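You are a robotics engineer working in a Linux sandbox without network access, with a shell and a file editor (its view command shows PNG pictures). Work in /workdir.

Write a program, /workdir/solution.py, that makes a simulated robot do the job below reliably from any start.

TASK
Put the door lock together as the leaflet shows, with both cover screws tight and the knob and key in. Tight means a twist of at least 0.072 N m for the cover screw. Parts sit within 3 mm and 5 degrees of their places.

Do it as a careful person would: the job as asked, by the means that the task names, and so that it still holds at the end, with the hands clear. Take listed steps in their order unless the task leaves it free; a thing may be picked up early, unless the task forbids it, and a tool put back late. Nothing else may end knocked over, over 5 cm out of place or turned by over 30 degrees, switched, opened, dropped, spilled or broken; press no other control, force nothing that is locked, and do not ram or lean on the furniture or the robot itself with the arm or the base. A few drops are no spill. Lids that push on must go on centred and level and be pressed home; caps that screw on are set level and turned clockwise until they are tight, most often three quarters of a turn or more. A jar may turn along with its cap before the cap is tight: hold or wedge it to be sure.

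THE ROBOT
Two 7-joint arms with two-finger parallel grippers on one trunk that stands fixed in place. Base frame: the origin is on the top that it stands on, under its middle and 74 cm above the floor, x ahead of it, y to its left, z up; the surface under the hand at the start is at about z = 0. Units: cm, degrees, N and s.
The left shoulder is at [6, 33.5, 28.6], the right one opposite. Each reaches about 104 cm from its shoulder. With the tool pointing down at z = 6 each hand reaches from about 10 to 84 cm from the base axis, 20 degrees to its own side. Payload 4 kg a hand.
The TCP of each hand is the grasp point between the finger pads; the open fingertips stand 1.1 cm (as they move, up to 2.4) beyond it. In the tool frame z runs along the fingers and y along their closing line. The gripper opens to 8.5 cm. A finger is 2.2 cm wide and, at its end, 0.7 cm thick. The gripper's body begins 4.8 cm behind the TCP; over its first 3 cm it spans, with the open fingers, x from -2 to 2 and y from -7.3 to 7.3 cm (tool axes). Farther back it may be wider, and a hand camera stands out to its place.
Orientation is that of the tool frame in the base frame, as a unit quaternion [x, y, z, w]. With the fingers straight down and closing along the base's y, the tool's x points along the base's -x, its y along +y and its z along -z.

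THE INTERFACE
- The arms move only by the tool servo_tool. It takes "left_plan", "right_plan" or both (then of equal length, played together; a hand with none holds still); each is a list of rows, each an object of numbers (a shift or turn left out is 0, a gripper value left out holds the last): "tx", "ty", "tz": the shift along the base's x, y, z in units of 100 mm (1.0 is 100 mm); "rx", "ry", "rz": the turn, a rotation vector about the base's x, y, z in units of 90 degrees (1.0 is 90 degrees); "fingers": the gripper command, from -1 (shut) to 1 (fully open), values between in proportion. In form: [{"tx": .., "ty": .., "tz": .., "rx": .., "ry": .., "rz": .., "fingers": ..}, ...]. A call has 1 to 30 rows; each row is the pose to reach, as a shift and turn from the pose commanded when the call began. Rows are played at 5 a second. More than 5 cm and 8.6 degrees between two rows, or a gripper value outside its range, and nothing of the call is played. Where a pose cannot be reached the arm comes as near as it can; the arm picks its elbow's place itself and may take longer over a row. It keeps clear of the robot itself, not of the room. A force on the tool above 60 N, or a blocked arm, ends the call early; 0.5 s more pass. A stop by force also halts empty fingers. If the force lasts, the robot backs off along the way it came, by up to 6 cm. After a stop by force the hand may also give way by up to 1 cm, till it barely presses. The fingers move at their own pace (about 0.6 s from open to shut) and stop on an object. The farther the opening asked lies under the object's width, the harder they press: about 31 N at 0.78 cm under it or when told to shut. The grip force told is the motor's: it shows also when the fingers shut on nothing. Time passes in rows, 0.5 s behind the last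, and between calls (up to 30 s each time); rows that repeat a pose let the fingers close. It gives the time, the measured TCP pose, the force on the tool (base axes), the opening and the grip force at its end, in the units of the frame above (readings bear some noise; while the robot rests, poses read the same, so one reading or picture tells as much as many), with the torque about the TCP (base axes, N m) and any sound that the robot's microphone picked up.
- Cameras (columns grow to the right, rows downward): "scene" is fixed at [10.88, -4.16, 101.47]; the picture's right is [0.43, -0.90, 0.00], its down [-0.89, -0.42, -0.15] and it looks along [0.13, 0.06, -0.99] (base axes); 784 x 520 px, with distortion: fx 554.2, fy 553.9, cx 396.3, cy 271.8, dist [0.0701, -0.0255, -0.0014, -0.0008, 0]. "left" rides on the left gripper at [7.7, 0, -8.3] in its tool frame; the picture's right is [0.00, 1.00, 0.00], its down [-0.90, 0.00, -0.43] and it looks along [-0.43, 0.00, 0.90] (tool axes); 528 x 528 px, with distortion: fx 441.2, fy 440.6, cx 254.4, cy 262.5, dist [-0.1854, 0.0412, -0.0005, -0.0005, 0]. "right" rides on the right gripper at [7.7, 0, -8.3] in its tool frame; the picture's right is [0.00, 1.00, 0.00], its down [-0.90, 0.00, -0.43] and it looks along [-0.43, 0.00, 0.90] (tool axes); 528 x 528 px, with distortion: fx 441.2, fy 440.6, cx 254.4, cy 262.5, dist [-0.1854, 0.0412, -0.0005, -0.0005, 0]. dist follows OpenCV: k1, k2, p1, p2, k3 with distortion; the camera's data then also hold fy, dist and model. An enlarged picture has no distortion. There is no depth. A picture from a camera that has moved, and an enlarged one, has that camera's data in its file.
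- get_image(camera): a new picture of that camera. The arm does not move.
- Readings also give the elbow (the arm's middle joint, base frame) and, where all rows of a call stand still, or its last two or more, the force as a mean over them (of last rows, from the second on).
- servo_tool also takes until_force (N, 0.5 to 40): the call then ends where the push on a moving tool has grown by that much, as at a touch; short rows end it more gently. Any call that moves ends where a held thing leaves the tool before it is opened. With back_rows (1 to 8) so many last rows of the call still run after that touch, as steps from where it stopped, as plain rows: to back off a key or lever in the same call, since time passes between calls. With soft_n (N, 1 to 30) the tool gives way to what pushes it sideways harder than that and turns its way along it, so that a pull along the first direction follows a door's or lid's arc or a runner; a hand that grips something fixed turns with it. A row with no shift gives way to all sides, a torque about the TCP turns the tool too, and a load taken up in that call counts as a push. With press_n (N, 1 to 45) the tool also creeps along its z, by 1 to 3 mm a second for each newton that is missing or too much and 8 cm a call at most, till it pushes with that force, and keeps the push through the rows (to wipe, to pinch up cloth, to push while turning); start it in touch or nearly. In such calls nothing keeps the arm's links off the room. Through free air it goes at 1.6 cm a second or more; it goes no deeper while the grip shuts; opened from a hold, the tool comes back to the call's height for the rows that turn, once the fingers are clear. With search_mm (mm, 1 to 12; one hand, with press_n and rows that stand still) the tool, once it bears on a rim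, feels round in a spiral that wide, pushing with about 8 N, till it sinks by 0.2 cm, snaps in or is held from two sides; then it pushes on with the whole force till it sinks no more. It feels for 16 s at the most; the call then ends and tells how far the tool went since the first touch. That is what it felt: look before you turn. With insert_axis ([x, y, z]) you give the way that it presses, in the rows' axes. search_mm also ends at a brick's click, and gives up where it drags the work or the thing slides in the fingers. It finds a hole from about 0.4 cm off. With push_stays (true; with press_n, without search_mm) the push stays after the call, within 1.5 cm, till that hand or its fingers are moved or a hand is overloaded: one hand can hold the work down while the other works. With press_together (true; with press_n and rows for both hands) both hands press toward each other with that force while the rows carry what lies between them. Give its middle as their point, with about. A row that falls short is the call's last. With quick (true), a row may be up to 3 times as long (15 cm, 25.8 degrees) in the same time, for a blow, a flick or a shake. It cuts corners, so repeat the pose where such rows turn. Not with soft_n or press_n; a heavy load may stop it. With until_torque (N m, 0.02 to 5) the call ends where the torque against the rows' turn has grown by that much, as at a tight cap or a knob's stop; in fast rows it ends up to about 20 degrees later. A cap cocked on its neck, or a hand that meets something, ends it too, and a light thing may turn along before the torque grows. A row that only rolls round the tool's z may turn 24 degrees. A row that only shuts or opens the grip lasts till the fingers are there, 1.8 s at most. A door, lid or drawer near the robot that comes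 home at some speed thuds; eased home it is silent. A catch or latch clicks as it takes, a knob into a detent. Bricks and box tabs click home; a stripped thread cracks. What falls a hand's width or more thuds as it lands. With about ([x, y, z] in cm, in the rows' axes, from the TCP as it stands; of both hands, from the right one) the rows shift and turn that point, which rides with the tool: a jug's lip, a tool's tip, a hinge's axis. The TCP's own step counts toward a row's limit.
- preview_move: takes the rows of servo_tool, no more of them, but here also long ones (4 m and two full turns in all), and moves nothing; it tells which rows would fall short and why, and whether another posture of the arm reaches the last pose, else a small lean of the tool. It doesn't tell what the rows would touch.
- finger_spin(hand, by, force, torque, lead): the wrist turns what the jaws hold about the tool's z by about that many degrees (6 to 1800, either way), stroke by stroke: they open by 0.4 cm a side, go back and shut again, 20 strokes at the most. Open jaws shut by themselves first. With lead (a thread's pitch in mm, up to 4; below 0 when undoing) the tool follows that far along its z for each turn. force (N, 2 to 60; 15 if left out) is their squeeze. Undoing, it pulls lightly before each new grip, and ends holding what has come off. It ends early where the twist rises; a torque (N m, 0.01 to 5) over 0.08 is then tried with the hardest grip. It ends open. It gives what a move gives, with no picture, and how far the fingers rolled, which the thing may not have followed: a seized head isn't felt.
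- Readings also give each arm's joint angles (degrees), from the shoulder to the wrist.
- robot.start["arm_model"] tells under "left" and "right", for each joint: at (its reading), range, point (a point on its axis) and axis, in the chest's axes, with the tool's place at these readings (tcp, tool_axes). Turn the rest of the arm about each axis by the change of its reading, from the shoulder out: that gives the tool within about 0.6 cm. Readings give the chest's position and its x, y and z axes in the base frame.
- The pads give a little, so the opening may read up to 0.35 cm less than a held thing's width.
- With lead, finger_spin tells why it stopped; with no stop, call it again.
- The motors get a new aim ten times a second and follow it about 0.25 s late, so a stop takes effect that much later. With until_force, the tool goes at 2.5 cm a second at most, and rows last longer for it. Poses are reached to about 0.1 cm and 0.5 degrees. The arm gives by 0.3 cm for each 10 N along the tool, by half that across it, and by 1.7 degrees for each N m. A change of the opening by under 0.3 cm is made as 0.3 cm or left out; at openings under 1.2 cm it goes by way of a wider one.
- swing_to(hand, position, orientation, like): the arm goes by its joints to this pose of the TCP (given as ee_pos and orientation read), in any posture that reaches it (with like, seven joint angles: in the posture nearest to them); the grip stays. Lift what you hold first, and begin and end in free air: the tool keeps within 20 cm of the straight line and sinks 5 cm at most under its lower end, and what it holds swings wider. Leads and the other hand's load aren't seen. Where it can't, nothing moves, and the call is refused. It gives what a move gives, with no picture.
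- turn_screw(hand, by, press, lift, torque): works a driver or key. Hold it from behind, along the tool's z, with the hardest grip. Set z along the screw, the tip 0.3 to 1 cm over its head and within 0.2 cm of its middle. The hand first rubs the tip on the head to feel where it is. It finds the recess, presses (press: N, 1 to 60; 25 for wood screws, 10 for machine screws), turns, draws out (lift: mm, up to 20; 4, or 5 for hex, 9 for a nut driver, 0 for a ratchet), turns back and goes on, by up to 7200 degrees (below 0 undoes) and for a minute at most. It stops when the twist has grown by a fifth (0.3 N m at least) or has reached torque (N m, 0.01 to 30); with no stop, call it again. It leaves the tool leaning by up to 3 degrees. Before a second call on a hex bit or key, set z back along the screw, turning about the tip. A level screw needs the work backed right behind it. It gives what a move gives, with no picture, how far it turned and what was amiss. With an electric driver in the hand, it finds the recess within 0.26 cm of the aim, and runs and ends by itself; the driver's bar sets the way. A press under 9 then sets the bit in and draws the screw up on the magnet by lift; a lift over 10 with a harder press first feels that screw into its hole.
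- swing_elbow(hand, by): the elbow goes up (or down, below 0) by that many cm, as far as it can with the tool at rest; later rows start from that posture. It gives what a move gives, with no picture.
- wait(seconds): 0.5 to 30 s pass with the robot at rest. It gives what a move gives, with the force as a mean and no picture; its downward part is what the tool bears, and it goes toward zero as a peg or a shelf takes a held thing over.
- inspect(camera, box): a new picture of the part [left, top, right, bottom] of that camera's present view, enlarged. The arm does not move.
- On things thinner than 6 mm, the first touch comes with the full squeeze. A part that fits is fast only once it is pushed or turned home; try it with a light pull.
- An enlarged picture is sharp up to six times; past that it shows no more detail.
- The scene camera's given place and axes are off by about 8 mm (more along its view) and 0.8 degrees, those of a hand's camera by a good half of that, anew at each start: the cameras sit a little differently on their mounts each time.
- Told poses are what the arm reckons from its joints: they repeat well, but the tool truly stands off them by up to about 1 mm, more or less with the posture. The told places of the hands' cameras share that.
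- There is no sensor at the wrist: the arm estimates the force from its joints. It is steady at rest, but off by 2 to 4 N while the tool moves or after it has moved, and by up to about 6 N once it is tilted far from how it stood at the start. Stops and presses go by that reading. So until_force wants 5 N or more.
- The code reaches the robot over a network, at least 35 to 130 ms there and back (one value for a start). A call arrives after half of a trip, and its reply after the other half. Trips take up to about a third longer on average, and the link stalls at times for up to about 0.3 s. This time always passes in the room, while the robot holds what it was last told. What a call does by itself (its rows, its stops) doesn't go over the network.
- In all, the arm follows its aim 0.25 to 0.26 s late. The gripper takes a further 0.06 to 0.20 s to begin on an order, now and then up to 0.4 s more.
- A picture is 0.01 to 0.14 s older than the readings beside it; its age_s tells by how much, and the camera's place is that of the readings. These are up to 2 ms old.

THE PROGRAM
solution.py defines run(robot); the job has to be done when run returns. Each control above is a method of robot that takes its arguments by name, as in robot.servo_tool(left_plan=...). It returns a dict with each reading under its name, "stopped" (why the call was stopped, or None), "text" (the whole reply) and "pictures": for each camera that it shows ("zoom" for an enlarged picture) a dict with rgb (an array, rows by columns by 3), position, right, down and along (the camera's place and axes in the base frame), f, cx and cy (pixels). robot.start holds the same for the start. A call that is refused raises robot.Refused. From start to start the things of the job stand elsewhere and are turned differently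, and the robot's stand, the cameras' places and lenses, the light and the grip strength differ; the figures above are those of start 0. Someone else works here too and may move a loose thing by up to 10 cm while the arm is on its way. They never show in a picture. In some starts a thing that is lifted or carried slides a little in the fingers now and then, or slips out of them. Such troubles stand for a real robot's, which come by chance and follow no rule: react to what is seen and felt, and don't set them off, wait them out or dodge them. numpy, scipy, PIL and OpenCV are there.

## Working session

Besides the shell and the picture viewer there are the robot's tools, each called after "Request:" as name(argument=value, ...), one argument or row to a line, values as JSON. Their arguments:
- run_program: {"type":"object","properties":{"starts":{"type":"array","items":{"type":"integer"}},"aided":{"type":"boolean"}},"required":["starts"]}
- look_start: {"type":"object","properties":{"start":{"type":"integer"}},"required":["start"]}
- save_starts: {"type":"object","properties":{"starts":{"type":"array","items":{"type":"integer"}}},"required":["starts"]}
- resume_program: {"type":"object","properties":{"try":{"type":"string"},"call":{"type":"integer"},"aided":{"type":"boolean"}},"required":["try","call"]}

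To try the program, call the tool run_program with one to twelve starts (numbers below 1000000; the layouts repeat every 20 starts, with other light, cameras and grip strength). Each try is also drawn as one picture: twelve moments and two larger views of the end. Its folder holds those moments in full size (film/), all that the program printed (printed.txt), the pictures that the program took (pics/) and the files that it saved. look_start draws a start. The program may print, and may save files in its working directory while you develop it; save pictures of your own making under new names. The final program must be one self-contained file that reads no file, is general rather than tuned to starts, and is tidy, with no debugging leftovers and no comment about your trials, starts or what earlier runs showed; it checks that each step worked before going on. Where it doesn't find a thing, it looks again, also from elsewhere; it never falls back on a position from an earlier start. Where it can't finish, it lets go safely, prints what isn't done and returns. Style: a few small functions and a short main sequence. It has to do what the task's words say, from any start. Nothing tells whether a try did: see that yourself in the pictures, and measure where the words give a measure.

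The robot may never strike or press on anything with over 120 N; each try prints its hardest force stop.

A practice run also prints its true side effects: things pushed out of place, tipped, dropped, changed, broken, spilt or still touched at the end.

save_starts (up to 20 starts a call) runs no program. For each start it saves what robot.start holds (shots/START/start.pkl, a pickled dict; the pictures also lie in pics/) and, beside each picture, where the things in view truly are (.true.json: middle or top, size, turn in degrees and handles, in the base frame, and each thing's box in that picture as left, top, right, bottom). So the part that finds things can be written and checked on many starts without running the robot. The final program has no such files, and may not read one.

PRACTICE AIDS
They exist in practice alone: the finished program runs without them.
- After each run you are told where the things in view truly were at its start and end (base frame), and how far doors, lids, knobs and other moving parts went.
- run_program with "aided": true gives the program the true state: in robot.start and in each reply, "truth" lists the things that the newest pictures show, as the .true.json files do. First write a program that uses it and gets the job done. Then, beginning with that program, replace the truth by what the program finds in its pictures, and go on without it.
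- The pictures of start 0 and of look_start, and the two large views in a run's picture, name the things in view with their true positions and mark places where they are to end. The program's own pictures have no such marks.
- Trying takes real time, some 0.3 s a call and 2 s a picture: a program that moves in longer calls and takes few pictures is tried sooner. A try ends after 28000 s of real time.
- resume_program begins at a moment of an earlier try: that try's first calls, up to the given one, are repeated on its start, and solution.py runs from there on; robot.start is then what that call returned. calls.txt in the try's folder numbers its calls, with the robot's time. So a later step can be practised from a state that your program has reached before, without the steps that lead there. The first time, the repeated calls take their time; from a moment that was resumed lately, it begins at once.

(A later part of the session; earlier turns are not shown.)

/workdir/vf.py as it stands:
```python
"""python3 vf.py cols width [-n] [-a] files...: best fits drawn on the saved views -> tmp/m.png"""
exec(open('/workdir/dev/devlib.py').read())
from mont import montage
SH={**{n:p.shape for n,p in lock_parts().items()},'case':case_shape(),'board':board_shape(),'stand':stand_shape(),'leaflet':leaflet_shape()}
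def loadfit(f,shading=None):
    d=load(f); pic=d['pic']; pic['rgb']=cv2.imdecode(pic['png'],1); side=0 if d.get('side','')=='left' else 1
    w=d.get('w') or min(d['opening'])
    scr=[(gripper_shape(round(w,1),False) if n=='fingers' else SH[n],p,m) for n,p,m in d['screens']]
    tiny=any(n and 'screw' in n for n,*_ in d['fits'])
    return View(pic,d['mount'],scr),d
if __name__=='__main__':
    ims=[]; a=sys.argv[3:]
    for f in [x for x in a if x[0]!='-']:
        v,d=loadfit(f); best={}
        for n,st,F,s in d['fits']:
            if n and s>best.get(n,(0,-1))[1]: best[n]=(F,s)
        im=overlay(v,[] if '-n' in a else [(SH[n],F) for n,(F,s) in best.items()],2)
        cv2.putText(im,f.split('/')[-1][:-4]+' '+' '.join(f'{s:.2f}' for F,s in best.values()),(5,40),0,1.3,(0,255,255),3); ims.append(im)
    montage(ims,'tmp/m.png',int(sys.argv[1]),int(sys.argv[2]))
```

Request:
run_program(
  starts=[76,77,78,79,61,64,65,62],
)

```text
start 76: the program ran to its end; ended at 745 s after 483 calls; force stops 0; side effects: none; picture: runs/052_start76/film.png
truly, at the start (base frame, cm): dead bolt middle [18.6, 14.0, 1.9], turned 101.0 degrees; lock lever middle [21.0, 26.2, 2.0], turned -90.0 degrees; lock lever middle [27.2, 26.2, 2.0], turned -90.0 degrees; lock lever middle [33.4, 26.2, 2.0], turned -90.0 degrees; latch follower middle [35.1, 19.5, 2.2], turned 81.0 degrees; spring latch middle [35.0, 35.9, 1.6], turned -137.0 degrees; lock cover middle [23.0, -26.0, 2.9], turned -90.0 degrees; door knob middle [44.4, -20.6, 4.8], turned -23.0 degrees; door key middle [42.7, -2.5, 4.8], turned -90.0 degrees; cover screw middle [38.6, 0.5, 1.3], turned -63.0 degrees; cover screw middle [33.4, -32.6, 1.3], turned -116.0 degrees; electric cross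 screwdriver middle [41.9, -31.5, 16.9], turned -90.0 degrees; way bar (green end pushed in: it drives in; red: o middle [41.4, -31.5, 11.8], slid to 0.5 (shut -0.5, open 0.5); electric cross screwdriver shaft middle [42.0, -31.5, 6.5], turned to -0.0 degrees (shut 0.0, open 360.0); lock leaflet middle [58.7, -6.5, 13.3], turned -90.0 degrees; tool block middle [42.0, -31.5, 4.5], turned -90.0 degrees
truly, at the end (base frame, cm): dead bolt middle [26.7, -2.4, 2.3], turned -91.0 degrees; lock lever middle [26.6, -4.9, 2.6], turned -93.0 degrees; latch follower middle [31.3, -9.3, 2.3], turned -91.0 degrees; spring latch middle [31.5, -4.3, 2.3], turned -91.0 degrees; lock cover middle [28.9, -6.5, 4.0], turned -91.0 degrees; door knob middle [31.3, -9.2, 5.2], turned -1.0 degrees; door key middle [29.3, -4.6, 4.7], turned -91.0 degrees; cover screw middle [29.1, -2.0, 2.8], turned 144.0 degrees; cover screw middle [25.9, -12.3, 2.8], turned -144.0 degrees; orange gym shorts middle [44.5, -64.1, 4.1], its own corners (two of the hem, then the upper outer ends) [[48.2, -66.3, 0.6], [47.4, -58.1, 0.6], [47.0, -56.6, 3.2], [55.6, -65.2, 1.9]], the middle of its top edge [45.9, -57.1, 7.6], 17% lying open; washing tub middle [43.5, -62.5, 5.0], turned -90.0 degrees; cross screwdriver middle [29.0, -41.5, 2.5], turned 0.0 degrees; electric cross screwdriver middle [42.2, -31.7, 16.9], turned -90.0 degrees; way bar (green end pushed in: it drives in; red: o middle [41.6, -31.6, 11.9], slid to 0.5 (shut -0.5, open 0.5)
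truly, parts that move: way bar (green end pushed in: it drives in; red: o slides from -5 (shut) to 5 (open) mm: 5 at the start, 5 to 5 on the way, 5 at the end; electric cross screwdriver shaft turns from 0 (shut) to 360 (open) degrees: -0 at the start, -4651.5 to -0 on the way, -4651.5 at the end
all done

start 77: the program ran to its end; ended at 709 s after 450 calls; force stops 0; side effects: none; picture: runs/052_start77/film.png
truly, at the start (base frame, cm): dead bolt middle [25.9, 11.2, 1.9], turned 132.0 degrees; lock lever middle [26.0, 21.2, 2.0], turned -90.0 degrees; lock lever middle [32.2, 21.2, 2.0], turned -90.0 degrees; lock lever middle [38.4, 21.2, 2.0], turned -90.0 degrees; latch follower middle [42.8, 12.5, 2.2], turned 15.0 degrees; spring latch middle [49.5, 21.7, 1.9], turned 23.0 degrees; lock cover middle [28.0, -31.0, 2.9], turned -90.0 degrees; door knob middle [49.5, -21.3, 4.8], turned -121.0 degrees; door key middle [47.7, -7.5, 4.8], turned -90.0 degrees; cover screw middle [36.8, -38.2, 1.3], turned 179.0 degrees; cover screw middle [41.5, -19.9, 1.3], turned 98.0 degrees; electric cross screwdriver middle [46.9, -36.5, 16.9], turned -90.0 degrees; way bar (green end pushed in: it drives in; red: o middle [46.4, -36.5, 11.8], slid to 0.5 (shut -0.5, open 0.5); tool block middle [47.0, -36.5, 4.5], turned -90.0 degrees; lock leaflet middle [63.7, -11.5, 13.3], turned -90.0 degrees; lock case middle [34.0, -11.5, 2.5], turned -90.0 degrees
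truly, at the end (base frame, cm): dead bolt middle [31.7, -7.4, 2.3], turned -91.0 degrees; lock lever middle [31.6, -9.8, 2.6], turned -91.0 degrees; lock lever middle [31.6, -9.8, 2.3], turned -91.0 degrees; lock lever middle [31.7, -9.8, 2.0], turned -91.0 degrees; latch follower middle [36.3, -14.3, 2.3], turned -91.0 degrees; spring latch middle [36.5, -9.2, 2.3], turned -91.0 degrees; lock cover middle [34.0, -11.5, 4.0], turned -91.0 degrees; door knob middle [36.3, -14.2, 5.2], turned -91.0 degrees; door key middle [34.3, -9.7, 4.7], turned -91.0 degrees; cover screw middle [34.1, -7.0, 2.8], turned 13.0 degrees; cross screwdriver middle [34.0, -46.5, 2.5], turned 0.0 degrees; washing tub middle [48.5, -67.5, 5.0], turned -90.0 degrees; orange gym shorts middle [49.5, -69.1, 4.1], its own corners (two of the hem, then the upper outer ends) [[53.2, -71.3, 0.6], [52.4, -63.1, 0.6], [52.0, -61.6, 3.2], [60.6, -70.2, 1.9]], the middle of its top edge [50.9, -62.1, 7.6], 17% lying open; electric cross screwdriver middle [46.8, -36.6, 16.9], turned -90.0 degrees; way bar (green end pushed in: it drives in; red: o middle [46.4, -36.6, 11.8], slid to 0.5 (shut -0.5, open 0.5); tool block middle [46.9, -36.5, 4.5], turned -90.0 degrees
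truly, parts that move: way bar (green end pushed in: it drives in; red: o slides from -5 (shut) to 5 (open) mm: 5 at the start, 5 to 5 on the way, 5 at the end; electric cross screwdriver shaft turns from 0 (shut) to 360 (open) degrees: -0 at the start, -4677.3 to -0 on the way, -4677.3 at the end
all done

start 78: the program ran to its end; ended at 697 s after 453 calls; force stops 0; side effects: none; picture: runs/052_start78/film.png
truly, at the start (base frame, cm): dead bolt middle [21.7, 15.7, 1.9], turned 88.0 degrees; lock lever middle [26.0, 26.1, 2.0], turned -90.0 degrees; lock lever middle [32.2, 26.1, 2.0], turned -90.0 degrees; lock lever middle [38.4, 26.1, 2.0], turned -90.0 degrees; latch follower middle [33.0, 19.5, 2.2], turned -70.0 degrees; spring latch middle [36.9, 14.8, 1.9], turned 0.0 degrees; lock cover middle [28.0, -26.0, 2.9], turned -90.0 degrees; door knob middle [47.1, 5.6, 4.8], turned 152.0 degrees; door key middle [47.7, -2.5, 4.8], turned -90.0 degrees; cover screw middle [43.9, -1.5, 1.3], turned 18.0 degrees; cover screw middle [42.4, -14.9, 1.3], turned 122.0 degrees; electric cross screwdriver middle [46.9, -31.5, 16.9], turned -90.0 degrees; way bar (green end pushed in: it drives in; red: o middle [46.4, -31.5, 11.8], slid to 0.5 (shut -0.5, open 0.5); lock leaflet middle [63.7, -6.5, 13.3], turned -90.0 degrees; lock case middle [34.0, -6.5, 2.5], turned -90.0 degrees; lock work board middle [36.5, -6.5, 2.3], turned -90.0 degrees
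truly, at the end (base frame, cm): dead bolt middle [31.7, -2.4, 2.3], turned -91.0 degrees; lock lever middle [31.6, -4.8, 2.6], turned -91.0 degrees; latch follower middle [36.4, -9.3, 2.3], turned -89.0 degrees; spring latch middle [36.5, -4.3, 2.3], turned -91.0 degrees; lock cover middle [34.0, -6.5, 4.0], turned -92.0 degrees; door knob middle [36.4, -9.2, 5.1], turned 89.0 degrees; door key middle [34.4, -4.7, 4.7], turned -92.0 degrees; cover screw middle [34.1, -2.0, 2.8], turned -127.0 degrees; cover screw middle [30.9, -12.3, 2.8], turned -24.0 degrees; orange gym shorts middle [49.5, -64.1, 4.1], its own corners (two of the hem, then the upper outer ends) [[53.2, -66.3, 0.6], [52.4, -58.1, 0.6], [52.0, -56.6, 3.2], [60.6, -65.2, 1.9]], the middle of its top edge [50.9, -57.1, 7.6], 17% lying open; washing tub middle [48.5, -62.5, 5.0], turned -90.0 degrees; cross screwdriver middle [34.0, -41.5, 2.5], turned 0.0 degrees; electric cross screwdriver middle [46.7, -31.4, 16.9], turned -90.0 degrees; way bar (green end pushed in: it drives in; red: o middle [46.3, -31.4, 11.8], slid to 0.5 (shut -0.5, open 0.5)
truly, parts that move: way bar (green end pushed in: it drives in; red: o slides from -5 (shut) to 5 (open) mm: 5 at the start, 5 to 5 on the way, 5 at the end; electric cross screwdriver shaft turns from 0 (shut) to 360 (open) degrees: 0 at the start, -4620.2 to 0.1 on the way, -4620.2 at the end
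all done

start 79: the program ran to its end; ended at 728 s after 461 calls; force stops 0; side effects: none; picture: runs/052_start79/film.png
truly, at the start (base frame, cm): dead bolt middle [10.9, 8.4, 0.9], turned -103.0 degrees; lock lever middle [21.0, 31.2, 2.0], turned -90.0 degrees; lock lever middle [27.2, 31.2, 2.0], turned -90.0 degrees; lock lever middle [33.4, 31.2, 2.0], turned -90.0 degrees; latch follower middle [41.8, 31.9, 2.2], turned 12.0 degrees; spring latch middle [38.0, 18.4, 1.9], turned 94.0 degrees; lock cover middle [23.0, -21.0, 2.9], turned -90.0 degrees; door knob middle [40.5, -14.3, 4.8], turned 48.0 degrees; door key middle [42.7, 2.5, 4.8], turned -90.0 degrees; cover screw middle [46.8, -3.8, 1.3], turned 7.0 degrees; cover screw middle [31.6, 11.0, 1.3], turned -75.0 degrees; electric cross screwdriver middle [41.9, -26.5, 16.9], turned -90.0 degrees; lock leaflet middle [58.7, -1.5, 13.3], turned -90.0 degrees; lock case middle [29.0, -1.5, 2.5], turned -90.0 degrees; lock work board middle [31.5, -1.5, 2.3], turned -90.0 degrees; way bar (green end pushed in: it drives in; red: o middle [41.4, -26.5, 11.8], slid to 0.5 (shut -0.5, open 0.5)
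truly, at the end (base frame, cm): dead bolt middle [26.7, 2.6, 2.3], turned -91.0 degrees; lock lever middle [26.7, 0.2, 2.6], turned -91.0 degrees; spring latch middle [31.5, 0.7, 2.3], turned -91.0 degrees; lock cover middle [29.0, -1.5, 4.0], turned -91.0 degrees; door knob middle [31.3, -4.2, 5.2], turned 89.0 degrees; door key middle [29.4, 0.3, 4.7], turned -91.0 degrees; cover screw middle [25.9, -7.2, 2.8], turned 22.0 degrees; cover screw middle [29.1, 3.0, 2.8], turned 119.0 degrees; orange gym shorts middle [44.5, -59.1, 4.1], its own corners (two of the hem, then the upper outer ends) [[48.2, -61.3, 0.6], [47.4, -53.1, 0.6], [47.0, -51.6, 3.2], [55.6, -60.2, 1.9]], the middle of its top edge [45.9, -52.1, 7.6], 17% lying open; washing tub middle [43.5, -57.5, 5.0], turned -90.0 degrees; cross screwdriver middle [29.0, -36.5, 2.5], turned 0.0 degrees; electric cross screwdriver middle [41.7, -26.4, 16.9], turned -90.0 degrees
truly, parts that move: way bar (green end pushed in: it drives in; red: o slides from -5 (shut) to 5 (open) mm: 5 at the start, 5 to 5 on the way, 5 at the end; electric cross screwdriver shaft turns from 0 (shut) to 360 (open) degrees: -0 at the start, -4664.4 to -0 on the way, -4664.4 at the end
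all done

start 61: the program ran to its end; ended at 1158 s after 873 calls; force stops 0; side effects: none; picture: runs/052_start61/film.png
truly, at the start (base frame, cm): dead bolt middle [10.8, 6.6, 1.3], turned -140.0 degrees; lock lever middle [21.0, 26.2, 2.0], turned -90.0 degrees; lock lever middle [27.2, 26.2, 2.0], turned -90.0 degrees; lock lever middle [33.4, 26.2, 2.0], turned -90.0 degrees; latch follower middle [39.1, 15.2, 2.2], turned -91.0 degrees; spring latch middle [42.4, 26.9, 1.9], turned 130.0 degrees; lock cover middle [23.0, -26.0, 2.9], turned -90.0 degrees; door knob middle [42.5, -11.0, 5.1], turned -90.0 degrees; door key middle [42.7, -2.5, 4.8], turned -90.0 degrees; cover screw middle [44.0, -20.7, 1.3], turned -30.0 degrees; cover screw middle [34.6, 5.0, 1.3], turned -85.0 degrees; electric cross screwdriver middle [41.9, -31.5, 16.9], turned -90.0 degrees; way bar (green end pushed in: it drives in; red: o middle [41.4, -31.5, 11.8], slid to 0.5 (shut -0.5, open 0.5); lock case middle [29.0, -6.5, 2.5], turned -90.0 degrees; lock leaflet middle [58.7, -6.5, 13.3], turned -90.0 degrees; lock work board middle [31.5, -6.5, 2.3], turned -90.0 degrees
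truly, at the end (base frame, cm): dead bolt middle [26.7, -2.3, 2.3], turned -90.0 degrees; spring latch middle [31.5, -4.2, 2.3], turned -90.0 degrees; lock cover middle [29.1, -6.4, 4.0], turned -91.0 degrees; door knob middle [31.4, -9.1, 5.2], turned -90.0 degrees; door key middle [29.4, -4.7, 4.7], turned -91.0 degrees; cover screw middle [26.1, -12.2, 2.8], turned -105.0 degrees; cover screw middle [29.1, -1.9, 2.8], turned 123.0 degrees; orange gym shorts middle [44.5, -64.1, 4.1], its own corners (two of the hem, then the upper outer ends) [[48.2, -66.3, 0.6], [47.4, -58.1, 0.6], [47.0, -56.6, 3.2], [55.6, -65.2, 1.9]], the middle of its top edge [45.9, -57.1, 7.6], 17% lying open; washing tub middle [43.5, -62.5, 5.0], turned -90.0 degrees; cross screwdriver middle [29.0, -41.5, 2.5], turned 0.0 degrees; electric cross screwdriver middle [41.7, -31.7, 16.9], turned -89.0 degrees; way bar (green end pushed in: it drives in; red: o middle [41.3, -31.6, 11.8], slid to 0.5 (shut -0.5, open 0.5)
truly, parts that move: way bar (green end pushed in: it drives in; red: o slides from -5 (shut) to 5 (open) mm: 5 at the start, 5 to 5 on the way, 5 at the end; electric cross screwdriver shaft turns from 0 (shut) to 360 (open) degrees: -0 at the start, -4630.9 to -0 on the way, -4630.9 at the end
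all done

start 64: the program ran to its end; ended at 1704 s after 590 calls; force stops 0; side effects: none; picture: runs/052_start64/film.png
truly, at the start (base frame, cm): dead bolt middle [13.7, -3.7, 1.6], turned 35.0 degrees; lock lever middle [21.0, 21.2, 2.0], turned -90.0 degrees; lock lever middle [27.2, 21.2, 2.0], turned -90.0 degrees; lock lever middle [33.4, 21.2, 2.0], turned -90.0 degrees; latch follower middle [35.6, 26.6, 2.2], turned -135.0 degrees; spring latch middle [41.0, 13.0, 1.9], turned -99.0 degrees; lock cover middle [23.0, -31.0, 2.9], turned -90.0 degrees; door knob middle [42.5, -16.0, 5.1], turned -90.0 degrees; door key middle [42.7, -7.5, 4.8], turned -90.0 degrees; cover screw middle [35.7, -37.8, 1.3], turned 44.0 degrees; cover screw middle [45.4, -20.7, 1.3], turned -50.0 degrees; electric cross screwdriver middle [41.9, -36.5, 16.9], turned -90.0 degrees; way bar (green end pushed in: it drives in; red: o middle [41.4, -36.5, 11.8], slid to 0.5 (shut -0.5, open 0.5); lock leaflet middle [58.7, -11.5, 13.3], turned -90.0 degrees; tool block middle [42.0, -36.5, 4.5], turned -90.0 degrees; lock work board middle [31.5, -11.5, 2.3], turned -90.0 degrees
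truly, at the end (base frame, cm): dead bolt middle [6.4, -4.6, 0.9], turned 29.0 degrees; lock lever middle [21.0, 21.2, 2.0], turned -90.0 degrees; lock lever middle [27.2, 21.2, 2.0], turned -90.0 degrees; lock lever middle [33.4, 21.2, 2.0], turned -90.0 degrees; latch follower middle [35.6, 26.6, 2.2], turned -135.0 degrees; spring latch middle [41.0, 13.0, 1.9], turned -99.0 degrees; lock cover middle [23.0, -31.0, 2.9], turned -90.0 degrees; door knob middle [42.5, -16.0, 5.1], turned -90.0 degrees; door key middle [42.7, -7.5, 4.8], turned -90.0 degrees; cover screw middle [45.4, -20.7, 1.3], turned -50.0 degrees; lock leaflet middle [58.7, -11.5, 13.3], turned -90.0 degrees; electric cross screwdriver middle [41.9, -36.5, 16.9], turned -90.0 degrees; way bar (green end pushed in: it drives in; red: o middle [41.4, -36.5, 11.8], slid to 0.5 (shut -0.5, open 0.5); electric cross screwdriver shaft middle [42.0, -36.5, 6.5], turned to -0.0 degrees (shut 0.0, open 360.0); tool block middle [42.0, -36.5, 4.5], turned -90.0 degrees; lock work board middle [31.5, -11.5, 2.3], turned -90.0 degrees
truly, parts that move: way bar (green end pushed in: it drives in; red: o slides from -5 (shut) to 5 (open) mm: 5 at the start, 5 to 5 on the way, 5 at the end; electric cross screwdriver shaft turns from 0 (shut) to 360 (open) degrees: -0 at the start, -0 to -0 on the way, -0 at the end
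unfinished deadbolt Unfinished('the dead bolt could not be picked up')

start 65: the program ran to its end; ended at 829 s after 507 calls; force stops 0; side effects: none; picture: runs/052_start65/film.png
truly, at the start (base frame, cm): dead bolt middle [14.1, -8.7, 0.9], turned -175.0 degrees; lock lever middle [26.0, 26.2, 2.0], turned -90.0 degrees; lock lever middle [32.2, 26.2, 2.0], turned -90.0 degrees; lock lever middle [38.4, 26.2, 2.0], turned -90.0 degrees; latch follower middle [51.4, 12.1, 2.2], turned -148.0 degrees; spring latch middle [46.1, 12.6, 1.9], turned 95.0 degrees; lock cover middle [28.0, -26.0, 2.9], turned -90.0 degrees; door knob middle [49.0, -18.8, 4.8], turned 97.0 degrees; door key middle [47.7, -2.5, 4.8], turned -90.0 degrees; cover screw middle [48.7, -23.2, 1.3], turned -14.0 degrees; cover screw middle [38.9, -29.3, 1.3], turned -79.0 degrees; electric cross screwdriver middle [46.9, -31.5, 16.9], turned -90.0 degrees; way bar (green end pushed in: it drives in; red: o middle [46.4, -31.5, 11.8], slid to 0.5 (shut -0.5, open 0.5); tool block middle [47.0, -31.5, 4.5], turned -90.0 degrees; lock leaflet middle [64.0, -4.7, 13.3], turned -90.0 degrees; lock work board middle [36.5, -6.5, 2.3], turned -90.0 degrees
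truly, at the end (base frame, cm): dead bolt middle [31.7, -2.4, 2.3], turned -91.0 degrees; lock lever middle [31.6, -4.9, 2.6], turned -91.0 degrees; lock lever middle [31.6, -4.8, 2.3], turned -91.0 degrees; spring latch middle [36.5, -4.2, 2.3], turned -91.0 degrees; lock cover middle [34.0, -6.5, 4.0], turned -92.0 degrees; door knob middle [36.3, -9.2, 5.1], turned 88.0 degrees; door key middle [34.4, -4.7, 4.7], turned -92.0 degrees; cover screw middle [34.1, -2.0, 2.8], turned -96.0 degrees; orange gym shorts middle [49.5, -64.1, 4.1], its own corners (two of the hem, then the upper outer ends) [[53.2, -66.3, 0.6], [52.4, -58.1, 0.6], [52.0, -56.6, 3.2], [60.6, -65.2, 1.9]], the middle of its top edge [50.9, -57.1, 7.6], 17% lying open; washing tub middle [48.5, -62.5, 5.0], turned -90.0 degrees; cross screwdriver middle [34.0, -41.5, 2.5], turned 0.0 degrees; electric cross screwdriver middle [46.6, -31.4, 16.9], turned -90.0 degrees; way bar (green end pushed in: it drives in; red: o middle [46.2, -31.4, 11.8], slid to 0.5 (shut -0.5, open 0.5)
truly, parts that move: way bar (green end pushed in: it drives in; red: o slides from -5 (shut) to 5 (open) mm: 5 at the start, 5 to 5 on the way, 5 at the end; electric cross screwdriver shaft turns from 0 (shut) to 360 (open) degrees: -0 at the start, -4702.8 to -0 on the way, -4702.8 at the end
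all done

start 62: the program ran to its end; ended at 830 s after 521 calls; force stops 0; side effects: none; picture: runs/052_start62/film.png
truly, at the start (base frame, cm): dead bolt middle [25.6, 14.7, 1.9], turned -130.0 degrees; lock lever middle [26.0, 31.2, 2.0], turned -90.0 degrees; lock lever middle [32.2, 31.2, 2.0], turned -90.0 degrees; lock lever middle [38.4, 31.2, 2.0], turned -90.0 degrees; latch follower middle [47.8, 29.4, 2.2], turned -110.0 degrees; spring latch middle [47.5, 18.5, 1.9], turned -90.0 degrees; lock cover middle [28.0, -21.0, 2.9], turned -90.0 degrees; door knob middle [36.8, 14.1, 4.8], turned 166.0 degrees; door key middle [47.7, 2.5, 4.8], turned -90.0 degrees; cover screw middle [51.2, -11.6, 1.3], turned 86.0 degrees; cover screw middle [47.9, -11.9, 1.3], turned -117.0 degrees; electric cross screwdriver middle [46.9, -26.5, 16.9], turned -90.0 degrees; way bar (green end pushed in: it drives in; red: o middle [46.4, -26.5, 11.8], slid to 0.5 (shut -0.5, open 0.5); lock case middle [34.0, -1.5, 2.5], turned -90.0 degrees; lock work board middle [36.5, -1.5, 2.3], turned -90.0 degrees; electric cross screwdriver shaft middle [47.0, -26.5, 6.5], turned to 0.0 degrees (shut 0.0, open 360.0)
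truly, at the end (base frame, cm): dead bolt middle [31.6, 2.6, 2.3], turned -91.0 degrees; lock lever middle [31.6, 0.2, 2.6], turned -90.0 degrees; lock lever middle [31.6, 0.1, 2.3], turned -90.0 degrees; lock lever middle [31.6, 0.1, 2.0], turned -90.0 degrees; latch follower middle [44.8, 9.1, 1.9], turned 51.0 degrees; spring latch middle [47.5, 18.5, 1.9], turned -90.0 degrees; lock cover middle [28.0, -21.0, 2.9], turned -90.0 degrees; door knob middle [47.6, -6.0, 5.1], turned -178.0 degrees; door key middle [47.7, 2.5, 4.8], turned -90.0 degrees; cover screw middle [51.2, -11.6, 1.3], turned 86.0 degrees; cover screw middle [47.9, -11.9, 1.3], turned -117.0 degrees; lock case middle [34.0, -1.5, 2.5], turned -90.0 degrees; lock work board middle [36.5, -1.5, 2.3], turned -90.0 degrees; orange gym shorts middle [49.5, -59.1, 4.1], its own corners (two of the hem, then the upper outer ends) [[53.2, -61.3, 0.6], [52.4, -53.1, 0.6], [52.0, -51.6, 3.2], [60.6, -60.2, 1.9]], the middle of its top edge [50.9, -52.1, 7.6], 17% lying open; washing tub middle [48.5, -57.5, 5.0], turned -90.0 degrees; lock leaflet middle [63.7, -1.5, 13.3], turned -90.0 degrees
truly, parts that move: way bar (green end pushed in: it drives in; red: o slides from -5 (shut) to 5 (open) mm: 5 at the start, 5 to 5 on the way, 5 at the end; electric cross screwdriver shaft turns from 0 (shut) to 360 (open) degrees: 0 at the start, 0 to 0.1 on the way, 0.1 at the end
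unfinished follower Unfinished('the follower was not found')
```

```bash
cd /workdir; python3 sm.py runs/052_*; sed -n '/===== finding/,$p' runs/052_start64/log.txt | grep -v "STOP servo\| reg \|creep -0.3" | cut -c1-150 | awk '!/NO$/ || (++c%12==1)' | head -60
```

```text
052_start61 869 fin:N9 dea lev1 lev2 lev3 fol lat:p2f1s1D1 cov:s1 scr1:s1 scr2:p2s1 tig kno key:p4s120D1
052_start62 521 fin:N1 dea lev1:p2f1D1N2 lev2 lev3 FAIL fol:p3f2s3D2N123
052_start64 590 fin:N7 FAIL dea:f1N208T5
052_start65 503 fin:N13 dea lev1 lev2 lev3 fol lat cov:p2D1 scr1 scr2:p3f1s2 tig kno key
052_start76 479 fin:N17 dea lev1 lev2 lev3 fol:f1s1N1 lat:s1 cov:s1 scr1 scr2:p2s1 tig kno key:p2D1
052_start77 446 fin:N14 dea lev1 lev2 lev3 fol lat cov:s1 scr1:p2s1 scr2:p2s1 tig kno:s1 key:s1
052_start78 449 fin:N1 dea lev1 lev2 lev3 fol:s1 lat:f1s5N4 cov scr1:s3 scr2:p2s1 tig kno:s1 key
052_start79 457 fin:N7 dea:s1 lev1 lev2 lev3 fol lat:f1s4 cov:s1 scr1:s5 scr2:p2s1 tig kno key
[86] ===== findingtheparts t 156.5
[86] PLAN dead bolt -11.63 10.32 1.15 | -6.6 -14.3 123.8 -> [-2.4  0. ] left hold 0 [214.4 -30.    4.2   1.3]
[93] examine dead bolt l 0.81 (4: 0.87) 0.87 -11.78 10.20 0.51 | -5.0 -10.2 124.2 0.87
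[95] examine dead bolt l 0.21 (8: 0.21) 0.05 -11.78 10.20 0.51 | -5.0 -10.2 124.2 NO
[95] pick False w [4.16, 8.51]
[104] examine dead bolt r 0.36 (140: 0.71) 0.00 -40.13 -0.95 0.59 | 0.3 -149.9 1.2 0.71
[120]   REFUSED swing_to it found no way there; nothing moved
[121]   PREVIEW right hand would fall short: row 10, 11, 12, 13, 14 (row 10: the arm would meet the robot's body; short by 0.6 cm and 12.0 degrees; no
[123] travel r [-8.4 -6.3 26.1] err 3.04 57.1 [109  -4 -18 117   5  59 -36] drift 21
[131] examine dead bolt r 0.38 (68: 0.57) 0.27 -5.60 2.74 2.29 | 127.2 0.1 -127.2 NO
[133] examine dead bolt r 0.58 (68: 0.67) 0.27 -5.16 -5.03 2.33 | -0.4 -94.7 0.6 0.67
[159]   REFUSED swing_to it found no way there; nothing moved
[162] travel l [11.   4.2 33.6] err 0.08 0.2 [  1 -30 -35 121 -40  72  64] drift 71
[164] examine dead bolt l 0.87 (4: 0.90) 0.73 -19.10 8.91 -1.13 | 0.0 -0.0 118.9 0.90
[168] examine dead bolt l 0.88 (4: 0.88) 0.88 -19.07 8.91 -1.05 | -0.0 -0.0 119.1 0.80
[168] PLAN dead bolt -19.07 8.91 -1.05 | -0.0 -0.0 119.1 -> NONE
[180] examine dead bolt r 0.23 (38: 0.54) 0.20 -38.45 0.07 0.29 | 0.1 -90.0 0.1 NO
[199] examine dead bolt l 0.19 (8: 0.23) 0.23 -6.45 3.27 2.29 | -127.3 0.1 127.3 NO
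[202] travel r [  3.5 -12.9  32.4] err 55.82 83.6 [-55   9   2  95   0  77  67] drift 2
[219] examine dead bolt r 0.17 (38: 0.35) 0.18 18.94 -1.76 1.29 | 0.1 -90.0 0.1 NO
[238] examine dead bolt l 0.27 (38: 0.43) 0.12 -4.97 56.44 0.29 | -67.7 -70.3 -67.7 NO
[257] examine dead bolt r 0.51 (68: 0.73) 0.54 20.28 -14.63 -0.53 | 1.8 92.8 1.8 0.73
[261] examine dead bolt r 0.56 (68: 0.57) 0.45 19.71 -2.07 0.29 | -127.2 -0.2 -127.2 NO
[285] examine dead bolt r 0.65 (140: 0.72) 0.44 20.62 -14.66 0.46 | -178.0 -0.7 21.4 0.72
[289] examine dead bolt r 0.31 (170: 0.72) 0.10 5.03 -3.10 11.18 | -70.1 67.1 -71.6 0.72
[291] examine dead bolt r 0.56 (68: 0.69) 0.40 5.78 -18.63 10.45 | -72.3 -64.3 64.3 NO
[337] examine dead bolt l 0.33 (38: 0.51) 0.23 19.79 19.79 8.20 | -65.8 74.5 -74.5 NO
[358] examine dead bolt r 0.43 (170: 0.72) 0.30 -19.07 8.95 -1.07 | -0.0 -0.0 118.8 0.72
[360] examine dead bolt r 0.19 (38: 0.49) 0.15 20.27 -14.68 0.29 | -3.4 -90.0 -3.4 NO
[369] examine dead bolt r 0.84 (4: 0.84) 0.68 -19.05 8.80 -1.08 | 0.0 0.0 118.9 0.74
[369] PLAN dead bolt -19.05 8.80 -1.08 | 0.0 0.0 118.9 -> NONE
[384] examine dead bolt l 0.25 (38: 0.35) 0.12 -7.93 3.17 2.29 | 127.2 -0.2 127.2 NO
[388] travel r [  3.7 -13.1  32.4] err 55.58 83.1 [-56   9   1  94   0  77  68] drift 1
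[402] examine dead bolt r 0.81 (76: 0.89) 0.22 -18.98 8.78 -1.07 | 0.0 0.0 118.9 0.89
[406] examine dead bolt r 0.76 (4: 0.83) 0.83 -19.07 8.80 -1.08 | 0.0 0.0 118.9 0.75
[406] PLAN dead bolt -19.07 8.80 -1.08 | 0.0 0.0 118.9 -> NONE
[406] travel r [  3.7 -13.1  32.4] err 12.15 91.4 [ 86   0  -6 117  11  64 -97] drift 7
[408] examine dead bolt r 0.72 (80: 0.82) 0.35 -19.07 8.80 -1.09 | 0.0 0.0 118.9 0.82
[409] examine dead bolt r 0.83 (4: 0.83) 0.69 -19.07 8.80 -1.09 | 0.0 0.0 118.9 0.82
[410] examine dead bolt r 0.55 (19: 0.84) 0.43 -19.07 8.81 -1.15 | -0.5 -1.3 118.9 0.84
[411] examine dead bolt r 0.44 (34: 0.86) 0.37 -19.07 8.80 -1.09 | 0.0 0.0 119.0 0.83
[414] examine dead bolt r 0.39 (68: 0.66) 0.26 -7.28 -2.09 2.29 | -0.1 90.0 0.1 NO
[418] examine dead bolt r 0.83 (4: 0.83) 0.83 -19.03 8.82 -1.10 | 0.0 -0.0 118.9 0.83
[418] PLAN dead bolt -19.03 8.82 -1.10 | 0.0 -0.0 118.9 -> NONE
[424] examine dead bolt r 0.83 (76: 0.89) 0.27 -18.98 8.80 -1.08 | 0.0 -0.0 118.9 0.89
[428] examine dead bolt r 0.81 (4: 0.81) 0.81 -19.04 8.81 -1.07 | 0.0 0.0 119.0 0.75
[428] PLAN dead bolt -19.04 8.81 -1.07 | 0.0 0.0 119.0 -> NONE
[451] examine dead bolt l 0.22 (38: 0.48) 0.21 -7.71 -1.66 1.91 | 0.1 90.0 -0.1 NO
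[459] travel r [  3.7 -13.1  32.4] err 55.56 83.5 [-55   8   3  95   0  77  68] drift 2
[467] examine dead bolt r 0.21 (8: 0.21) 0.01 -3.98 -43.90 8.20 | -89.5 -10.9 10.9 NO
[490] examine dead bolt l 0.28 (68: 0.56) 0.26 19.74 18.65 8.20 | -65.8 74.5 -74.5 NO
[505] examine dead bolt l 0.30 (68: 0.37) 0.19 18.69 10.01 1.29 | -0.1 -90.0 -0.1 NO
[514] examine dead bolt r 0.41 (125: 0.80) 0.14 21.85 -14.73 0.38 | -0.7 150.3 2.9 0.80
[518] examine dead bolt r 0.43 (170: 0.78) 0.39 -19.14 9.01 -1.18 | 0.5 0.1 119.0 0.78
[530] examine dead bolt r 0.71 (68: 0.77) 0.49 21.47 -14.37 0.46 | 1.5 152.7 4.2 0.71
[530] PLAN dead bolt 21.47 -14.37 0.46 | 1.5 152.7 4.2 -> NONE
[534] examine dead bolt r 0.66 (155: 0.83) 0.49 21.39 -14.72 1.16 | 0.2 -178.1 -0.6 0.63
[536] examine dead bolt r 0.68 (68: 0.71) 0.58 20.03 -11.30 0.28 | 0.1 90.0 -0.1 0.69
[537] examine dead bolt r 0.64 (140: 0.82) 0.21 21.34 1.30 0.68 | -180.0 0.1 -0.0 0.82
[540] examine dead bolt r 0.36 (68: 0.56) 0.37 7.64 -2.62 2.29 | 0.1 -90.0 0.1 NO
```

```bash
cd /workdir && sed -n '/===== lever3/,$p' runs/052_start62/log.txt | grep -v "STOP servo\| reg \|creep -0.3" | cut -c1-130 | awk '!/NO$/ || /follower . [0-9.]+ \([0-9]+: 0.[5-9]/' | head -60
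```

```text
[199] ===== lever3 t 326.8
[199] PLAN follower 13.77 31.04 -0.03 | 0.0 -0.0 -18.2 -> [ 2.4 -2.7] left hold 0 [221.3   0.    3.4   1.1]
[207] examine follower l 0.90 (4: 0.90) 0.89 13.76 30.89 0.04 | 0.0 0.0 -20.6 0.89
[209] examine follower l 0.89 (4: 0.90) 0.90 13.80 30.93 0.04 | 0.0 -0.0 -20.1 0.90
[211] creep 1.87 True left [0.05 0.02 0.09] F [-1.2 -0.6  1.1]
[212] shut 1.77 23.7
[212] pick True w [1.77, 2.6]
[214] DROPPED follower 9.67 8.33 3.98 | 0.6 -0.1 -7.0 w 0.0 None
[225] examine follower l 0.53 (8: 0.53) 0.43 6.47 -12.87 2.16 | -20.3 -88.3 20.4 NO
[226] examine follower l 0.43 (8: 0.52) 0.35 -2.25 8.60 2.98 | 50.6 89.2 -84.5 NO
[227] examine follower l 0.56 (8: 0.56) 0.41 -2.25 7.23 2.98 | -82.1 -46.8 -53.3 NO
[228] examine follower l 0.53 (8: 0.62) 0.44 -1.93 3.95 2.55 | -79.8 -55.8 -52.1 0.62
[239] examine follower l 0.62 (8: 0.62) 0.43 -2.12 4.17 2.21 | -81.4 -60.6 -54.0 0.62
[239] PLAN follower -2.12 4.17 2.21 | -81.4 -60.6 -54.0 -> NONE
[239] PLAN knob 2.77 15.69 -0.06 | 0.0 -0.0 12.5 -> [13.5 -4.5] right hold 0 [347.3 -10.    6.4   1. ]
[247] pick False w [8.52, 6.39]
[257] examine knob l 0.67 (7: 0.76) 0.69 3.87 13.54 0.50 | -45.9 91.8 141.1 0.76
[260] examine knob l 0.81 (7: 0.81) 0.76 3.77 13.49 0.45 | 32.5 -97.3 -141.1 0.76
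[260] PLAN knob 3.77 13.49 0.45 | 32.5 -97.3 -141.1 -> [13.5 -4.5] right hold 1 [111.8  32.    6.4   2.1]
[268] examine knob r 0.80 (7: 0.83) 0.71 3.76 13.52 0.46 | -45.5 91.8 140.8 0.83
[270] examine knob r 0.82 (7: 0.82) 0.69 3.75 13.52 0.47 | -45.9 91.8 141.0 0.75
[272] creep 4.09 True left [ 0.01 -0.02 -0.11] F [-1.2 -0.4 -0.7]
[273] shut 4.76 24.1
[273] pick True w [8.52, 4.76]
[276] measure 0.60 (5: 0.80) 0.73 hand -0.04 -0.13 -0.11 | 0.4 0.5 -0.2  off -13.48 18.62 3.64 | -1.0 1.1 179.5 w 4.76
[279] DROPPED knob -3.98 20.01 3.95 | -0.2 -0.1 -179.6 w 2.48 None
[290] examine knob l 0.76 (7: 0.76) 0.73 -1.00 16.67 0.46 | 51.8 58.2 -71.3 0.75
[293] examine knob l 0.86 (7: 0.86) 0.85 -1.06 16.57 0.41 | 70.6 14.6 -5.7 0.85
[293] PLAN knob -1.06 16.57 0.41 | 70.6 14.6 -5.7 -> [13.5 -4.5] right hold 1 [-81.7  39.    5.7   2.6]
[301] examine knob r 0.78 (7: 0.80) 0.76 -1.03 16.50 0.40 | 51.3 58.6 -70.5 0.80
[303] examine knob r 0.72 (7: 0.78) 0.75 -1.02 16.51 0.42 | 51.2 58.6 -70.4 0.78
[305] creep 4.30 True left [-0.06 -0.04 -0.06] F [ 0.5 -0.7  3. ]
[306] shut 4.67 23.9
[306] pick True w [8.52, 4.67]
[309] measure 0.75 (5: 0.87) 0.76 hand 0.00 0.09 -0.01 | 0.2 0.4 0.2  off -13.43 18.55 3.68 | 0.0 0.1 -30.1 w 4.67
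[313] measure 0.67 (23: 0.74) 0.36 hand -0.09 0.00 -0.01 | -0.2 0.7 -0.5  off -0.10 0.02 4.98 | -0.0 0.7 -0.2 w 4.67
[315] measure 0.70 (5: 0.75) 0.74 hand -0.04 0.03 -0.01 | 0.0 0.2 -0.1  off -0.02 0.09 3.54 | 0.2 0.2 -0.3 w 4.67
[317] creep 3.61 False left [-0.01  0.01  0.25] F [-0.5  0.9 -0.3]
[319] creep 0.62 False left [0.01 0.04 0.3 ] F [-1.9  0.5 -0.2]
[321] creep 0.60 False left [-0.03  0.02  0.29] F [-1.7 -0.1 -0.4]
[322] measure 0.75 (5: 0.75) 0.75 hand -0.02 0.24 0.02 | 2.2 0.3 0.2  off 0.09 0.21 0.16 | 2.0 0.2 0.3 w 4.67
[325] examine knob r 0.82 0.89 13.69 -4.51 0.33 | 0.0 0.0 0.5 0.89
[325] PLAN follower -2.12 4.17 2.25 | -81.4 -60.6 -54.0 -> [ 0.1 23.8] right hold 1 [269.8 -30.    2.2   7.5]
[330] pick False w [8.52, 2.28]
[339] examine follower l 0.55 (8: 0.55) 0.43 3.76 -12.87 2.19 | 69.2 69.4 69.4 NO
[340] examine follower l 0.53 (8: 0.56) 0.47 3.83 -13.01 2.16 | -20.5 88.3 -20.3 NO
[341] examine follower l 0.52 (8: 0.56) 0.43 6.28 -12.86 2.19 | 69.4 -69.2 -69.2 NO
[343] examine follower l 0.58 (8: 0.59) 0.46 3.84 -17.39 2.15 | -20.5 88.3 -20.3 NO
[344] examine follower l 0.56 (8: 0.57) 0.45 3.77 -17.29 2.19 | 69.2 69.4 69.4 NO
[345] examine follower l 0.53 (8: 0.60) 0.49 6.29 -17.23 2.19 | 69.4 -69.2 -69.2 NO
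[346] examine follower l 0.55 (8: 0.55) 0.42 6.22 -17.30 2.16 | -20.3 -88.3 20.5 NO
[357] examine follower l 0.52 (8: 0.52) 0.29 12.94 3.55 3.60 | -82.2 46.7 53.5 NO
[378] examine follower r 0.22 (8: 0.57) 0.39 13.78 3.40 3.64 | 69.5 -68.9 -68.9 NO
[379] examine follower r 0.34 (8: 0.61) 0.42 12.86 4.74 3.60 | 58.8 86.8 -90.9 NO
[395] examine follower l 0.13 (8: 0.54) 0.54 -7.39 59.20 -0.04 | 90.0 0.1 0.1 NO
[411] examine follower r 0.46 (8: 0.52) 0.26 -0.94 4.17 2.65 | -112.9 -26.6 113.1 NO
[412] examine follower r 0.49 (8: 0.57) 0.45 12.20 9.52 0.90 | -103.3 10.3 88.4 NO
[428] examine follower r 0.55 (8: 0.55) 0.30 3.87 -13.98 2.16 | -112.7 25.5 -112.5 NO
[432] examine follower r 0.27 (8: 0.52) 0.32 5.14 -19.62 2.18 | 0.6 -127.0 -127.1 NO
[435] examine follower r 0.56 (8: 0.56) 0.32 0.26 -34.83 4.11 | 69.5 -68.9 -68.9 NO
```

```bash
cd /workdir && grep "examine follower" runs/052_start62/log.txt | awk '{x=$(NF-7);y=$(NF-6); if ((x-11)^2+(y-10.5)^2<12) print}' | cut -c1-120; ls runs/052_start62/fits | grep -E "^(41[0-9])" | tr '\n' ' '; python3 vf.py 3 520 runs/052_start62/fits/{239_ex0,412_ex0}.pkl runs/052_start64/fits/168_ex0.pkl; sed -n '/^def follower_shape/,/^def /p;/^def bolt_shape/,/^def lever/p;/^def stand_shape/,$p' dev/c_shapes.py
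```

```text
[412] examine follower r 0.49 (8: 0.57) 0.45 12.20 9.52 0.90 | -103.3 10.3 88.4 NO
410_ex0.pkl 411_ex0.pkl 412_ex0.pkl 413_ex0.pkl 417_ex0.pkl 418_ex0.pkl 419_ex0.pkl def bolt_shape():
    shape = Shape(0.15)
    shape.prism(rectangle(-0.99, 0.99, -0.99, 6.3), 0, 0.3)
    shape.prism(rectangle(-1.29, 1.29, 6.3, 9.2), 0, 1.68)
    shape.ring(0, 0, 0.325, 0.3)
    shape.post(0, 3, 0.2, 0.3, 1.5, rims=[1.5])
    return shape


def pin_shape():
    """The pin on the bolt's tail."""
    shape = Shape(0.05)
    shape.post(0, 3, 0.2, 0.3, 1.5, rims=[1.5])
    return shape


def lever_shape():
def follower_shape():
    shape = Shape(0.08)
    shape.post(0, 0, 0.7, 0, 0.35, rims=[0])
    shape.post(0, 0, 0.9, 0.35, 2.15, rims=[0.35, 2.15])
    shape.post(0, 0, 0.7, 2.15, 2.45, rims=[2.15, 2.45])
    shape.loop(rectangle(-0.435, 0.435, -0.435, 0.435), 2.45)
    for x in (-1.16, 0.66):
        shape.prism(rectangle(x, x + 0.5, -0.94, -0.31), 0.35, 1.05)
    return shape


def latch_shape():
def stand_shape():
    """The robot's camera post and the feet of its arms."""
    shape = Shape(1.5)
    for x, y in ((0, 0), (6, 33.5), (6, -33.5)):
        shape.slab(circle(x, y, 5.5, 10), 0, 30)
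    return shape
```

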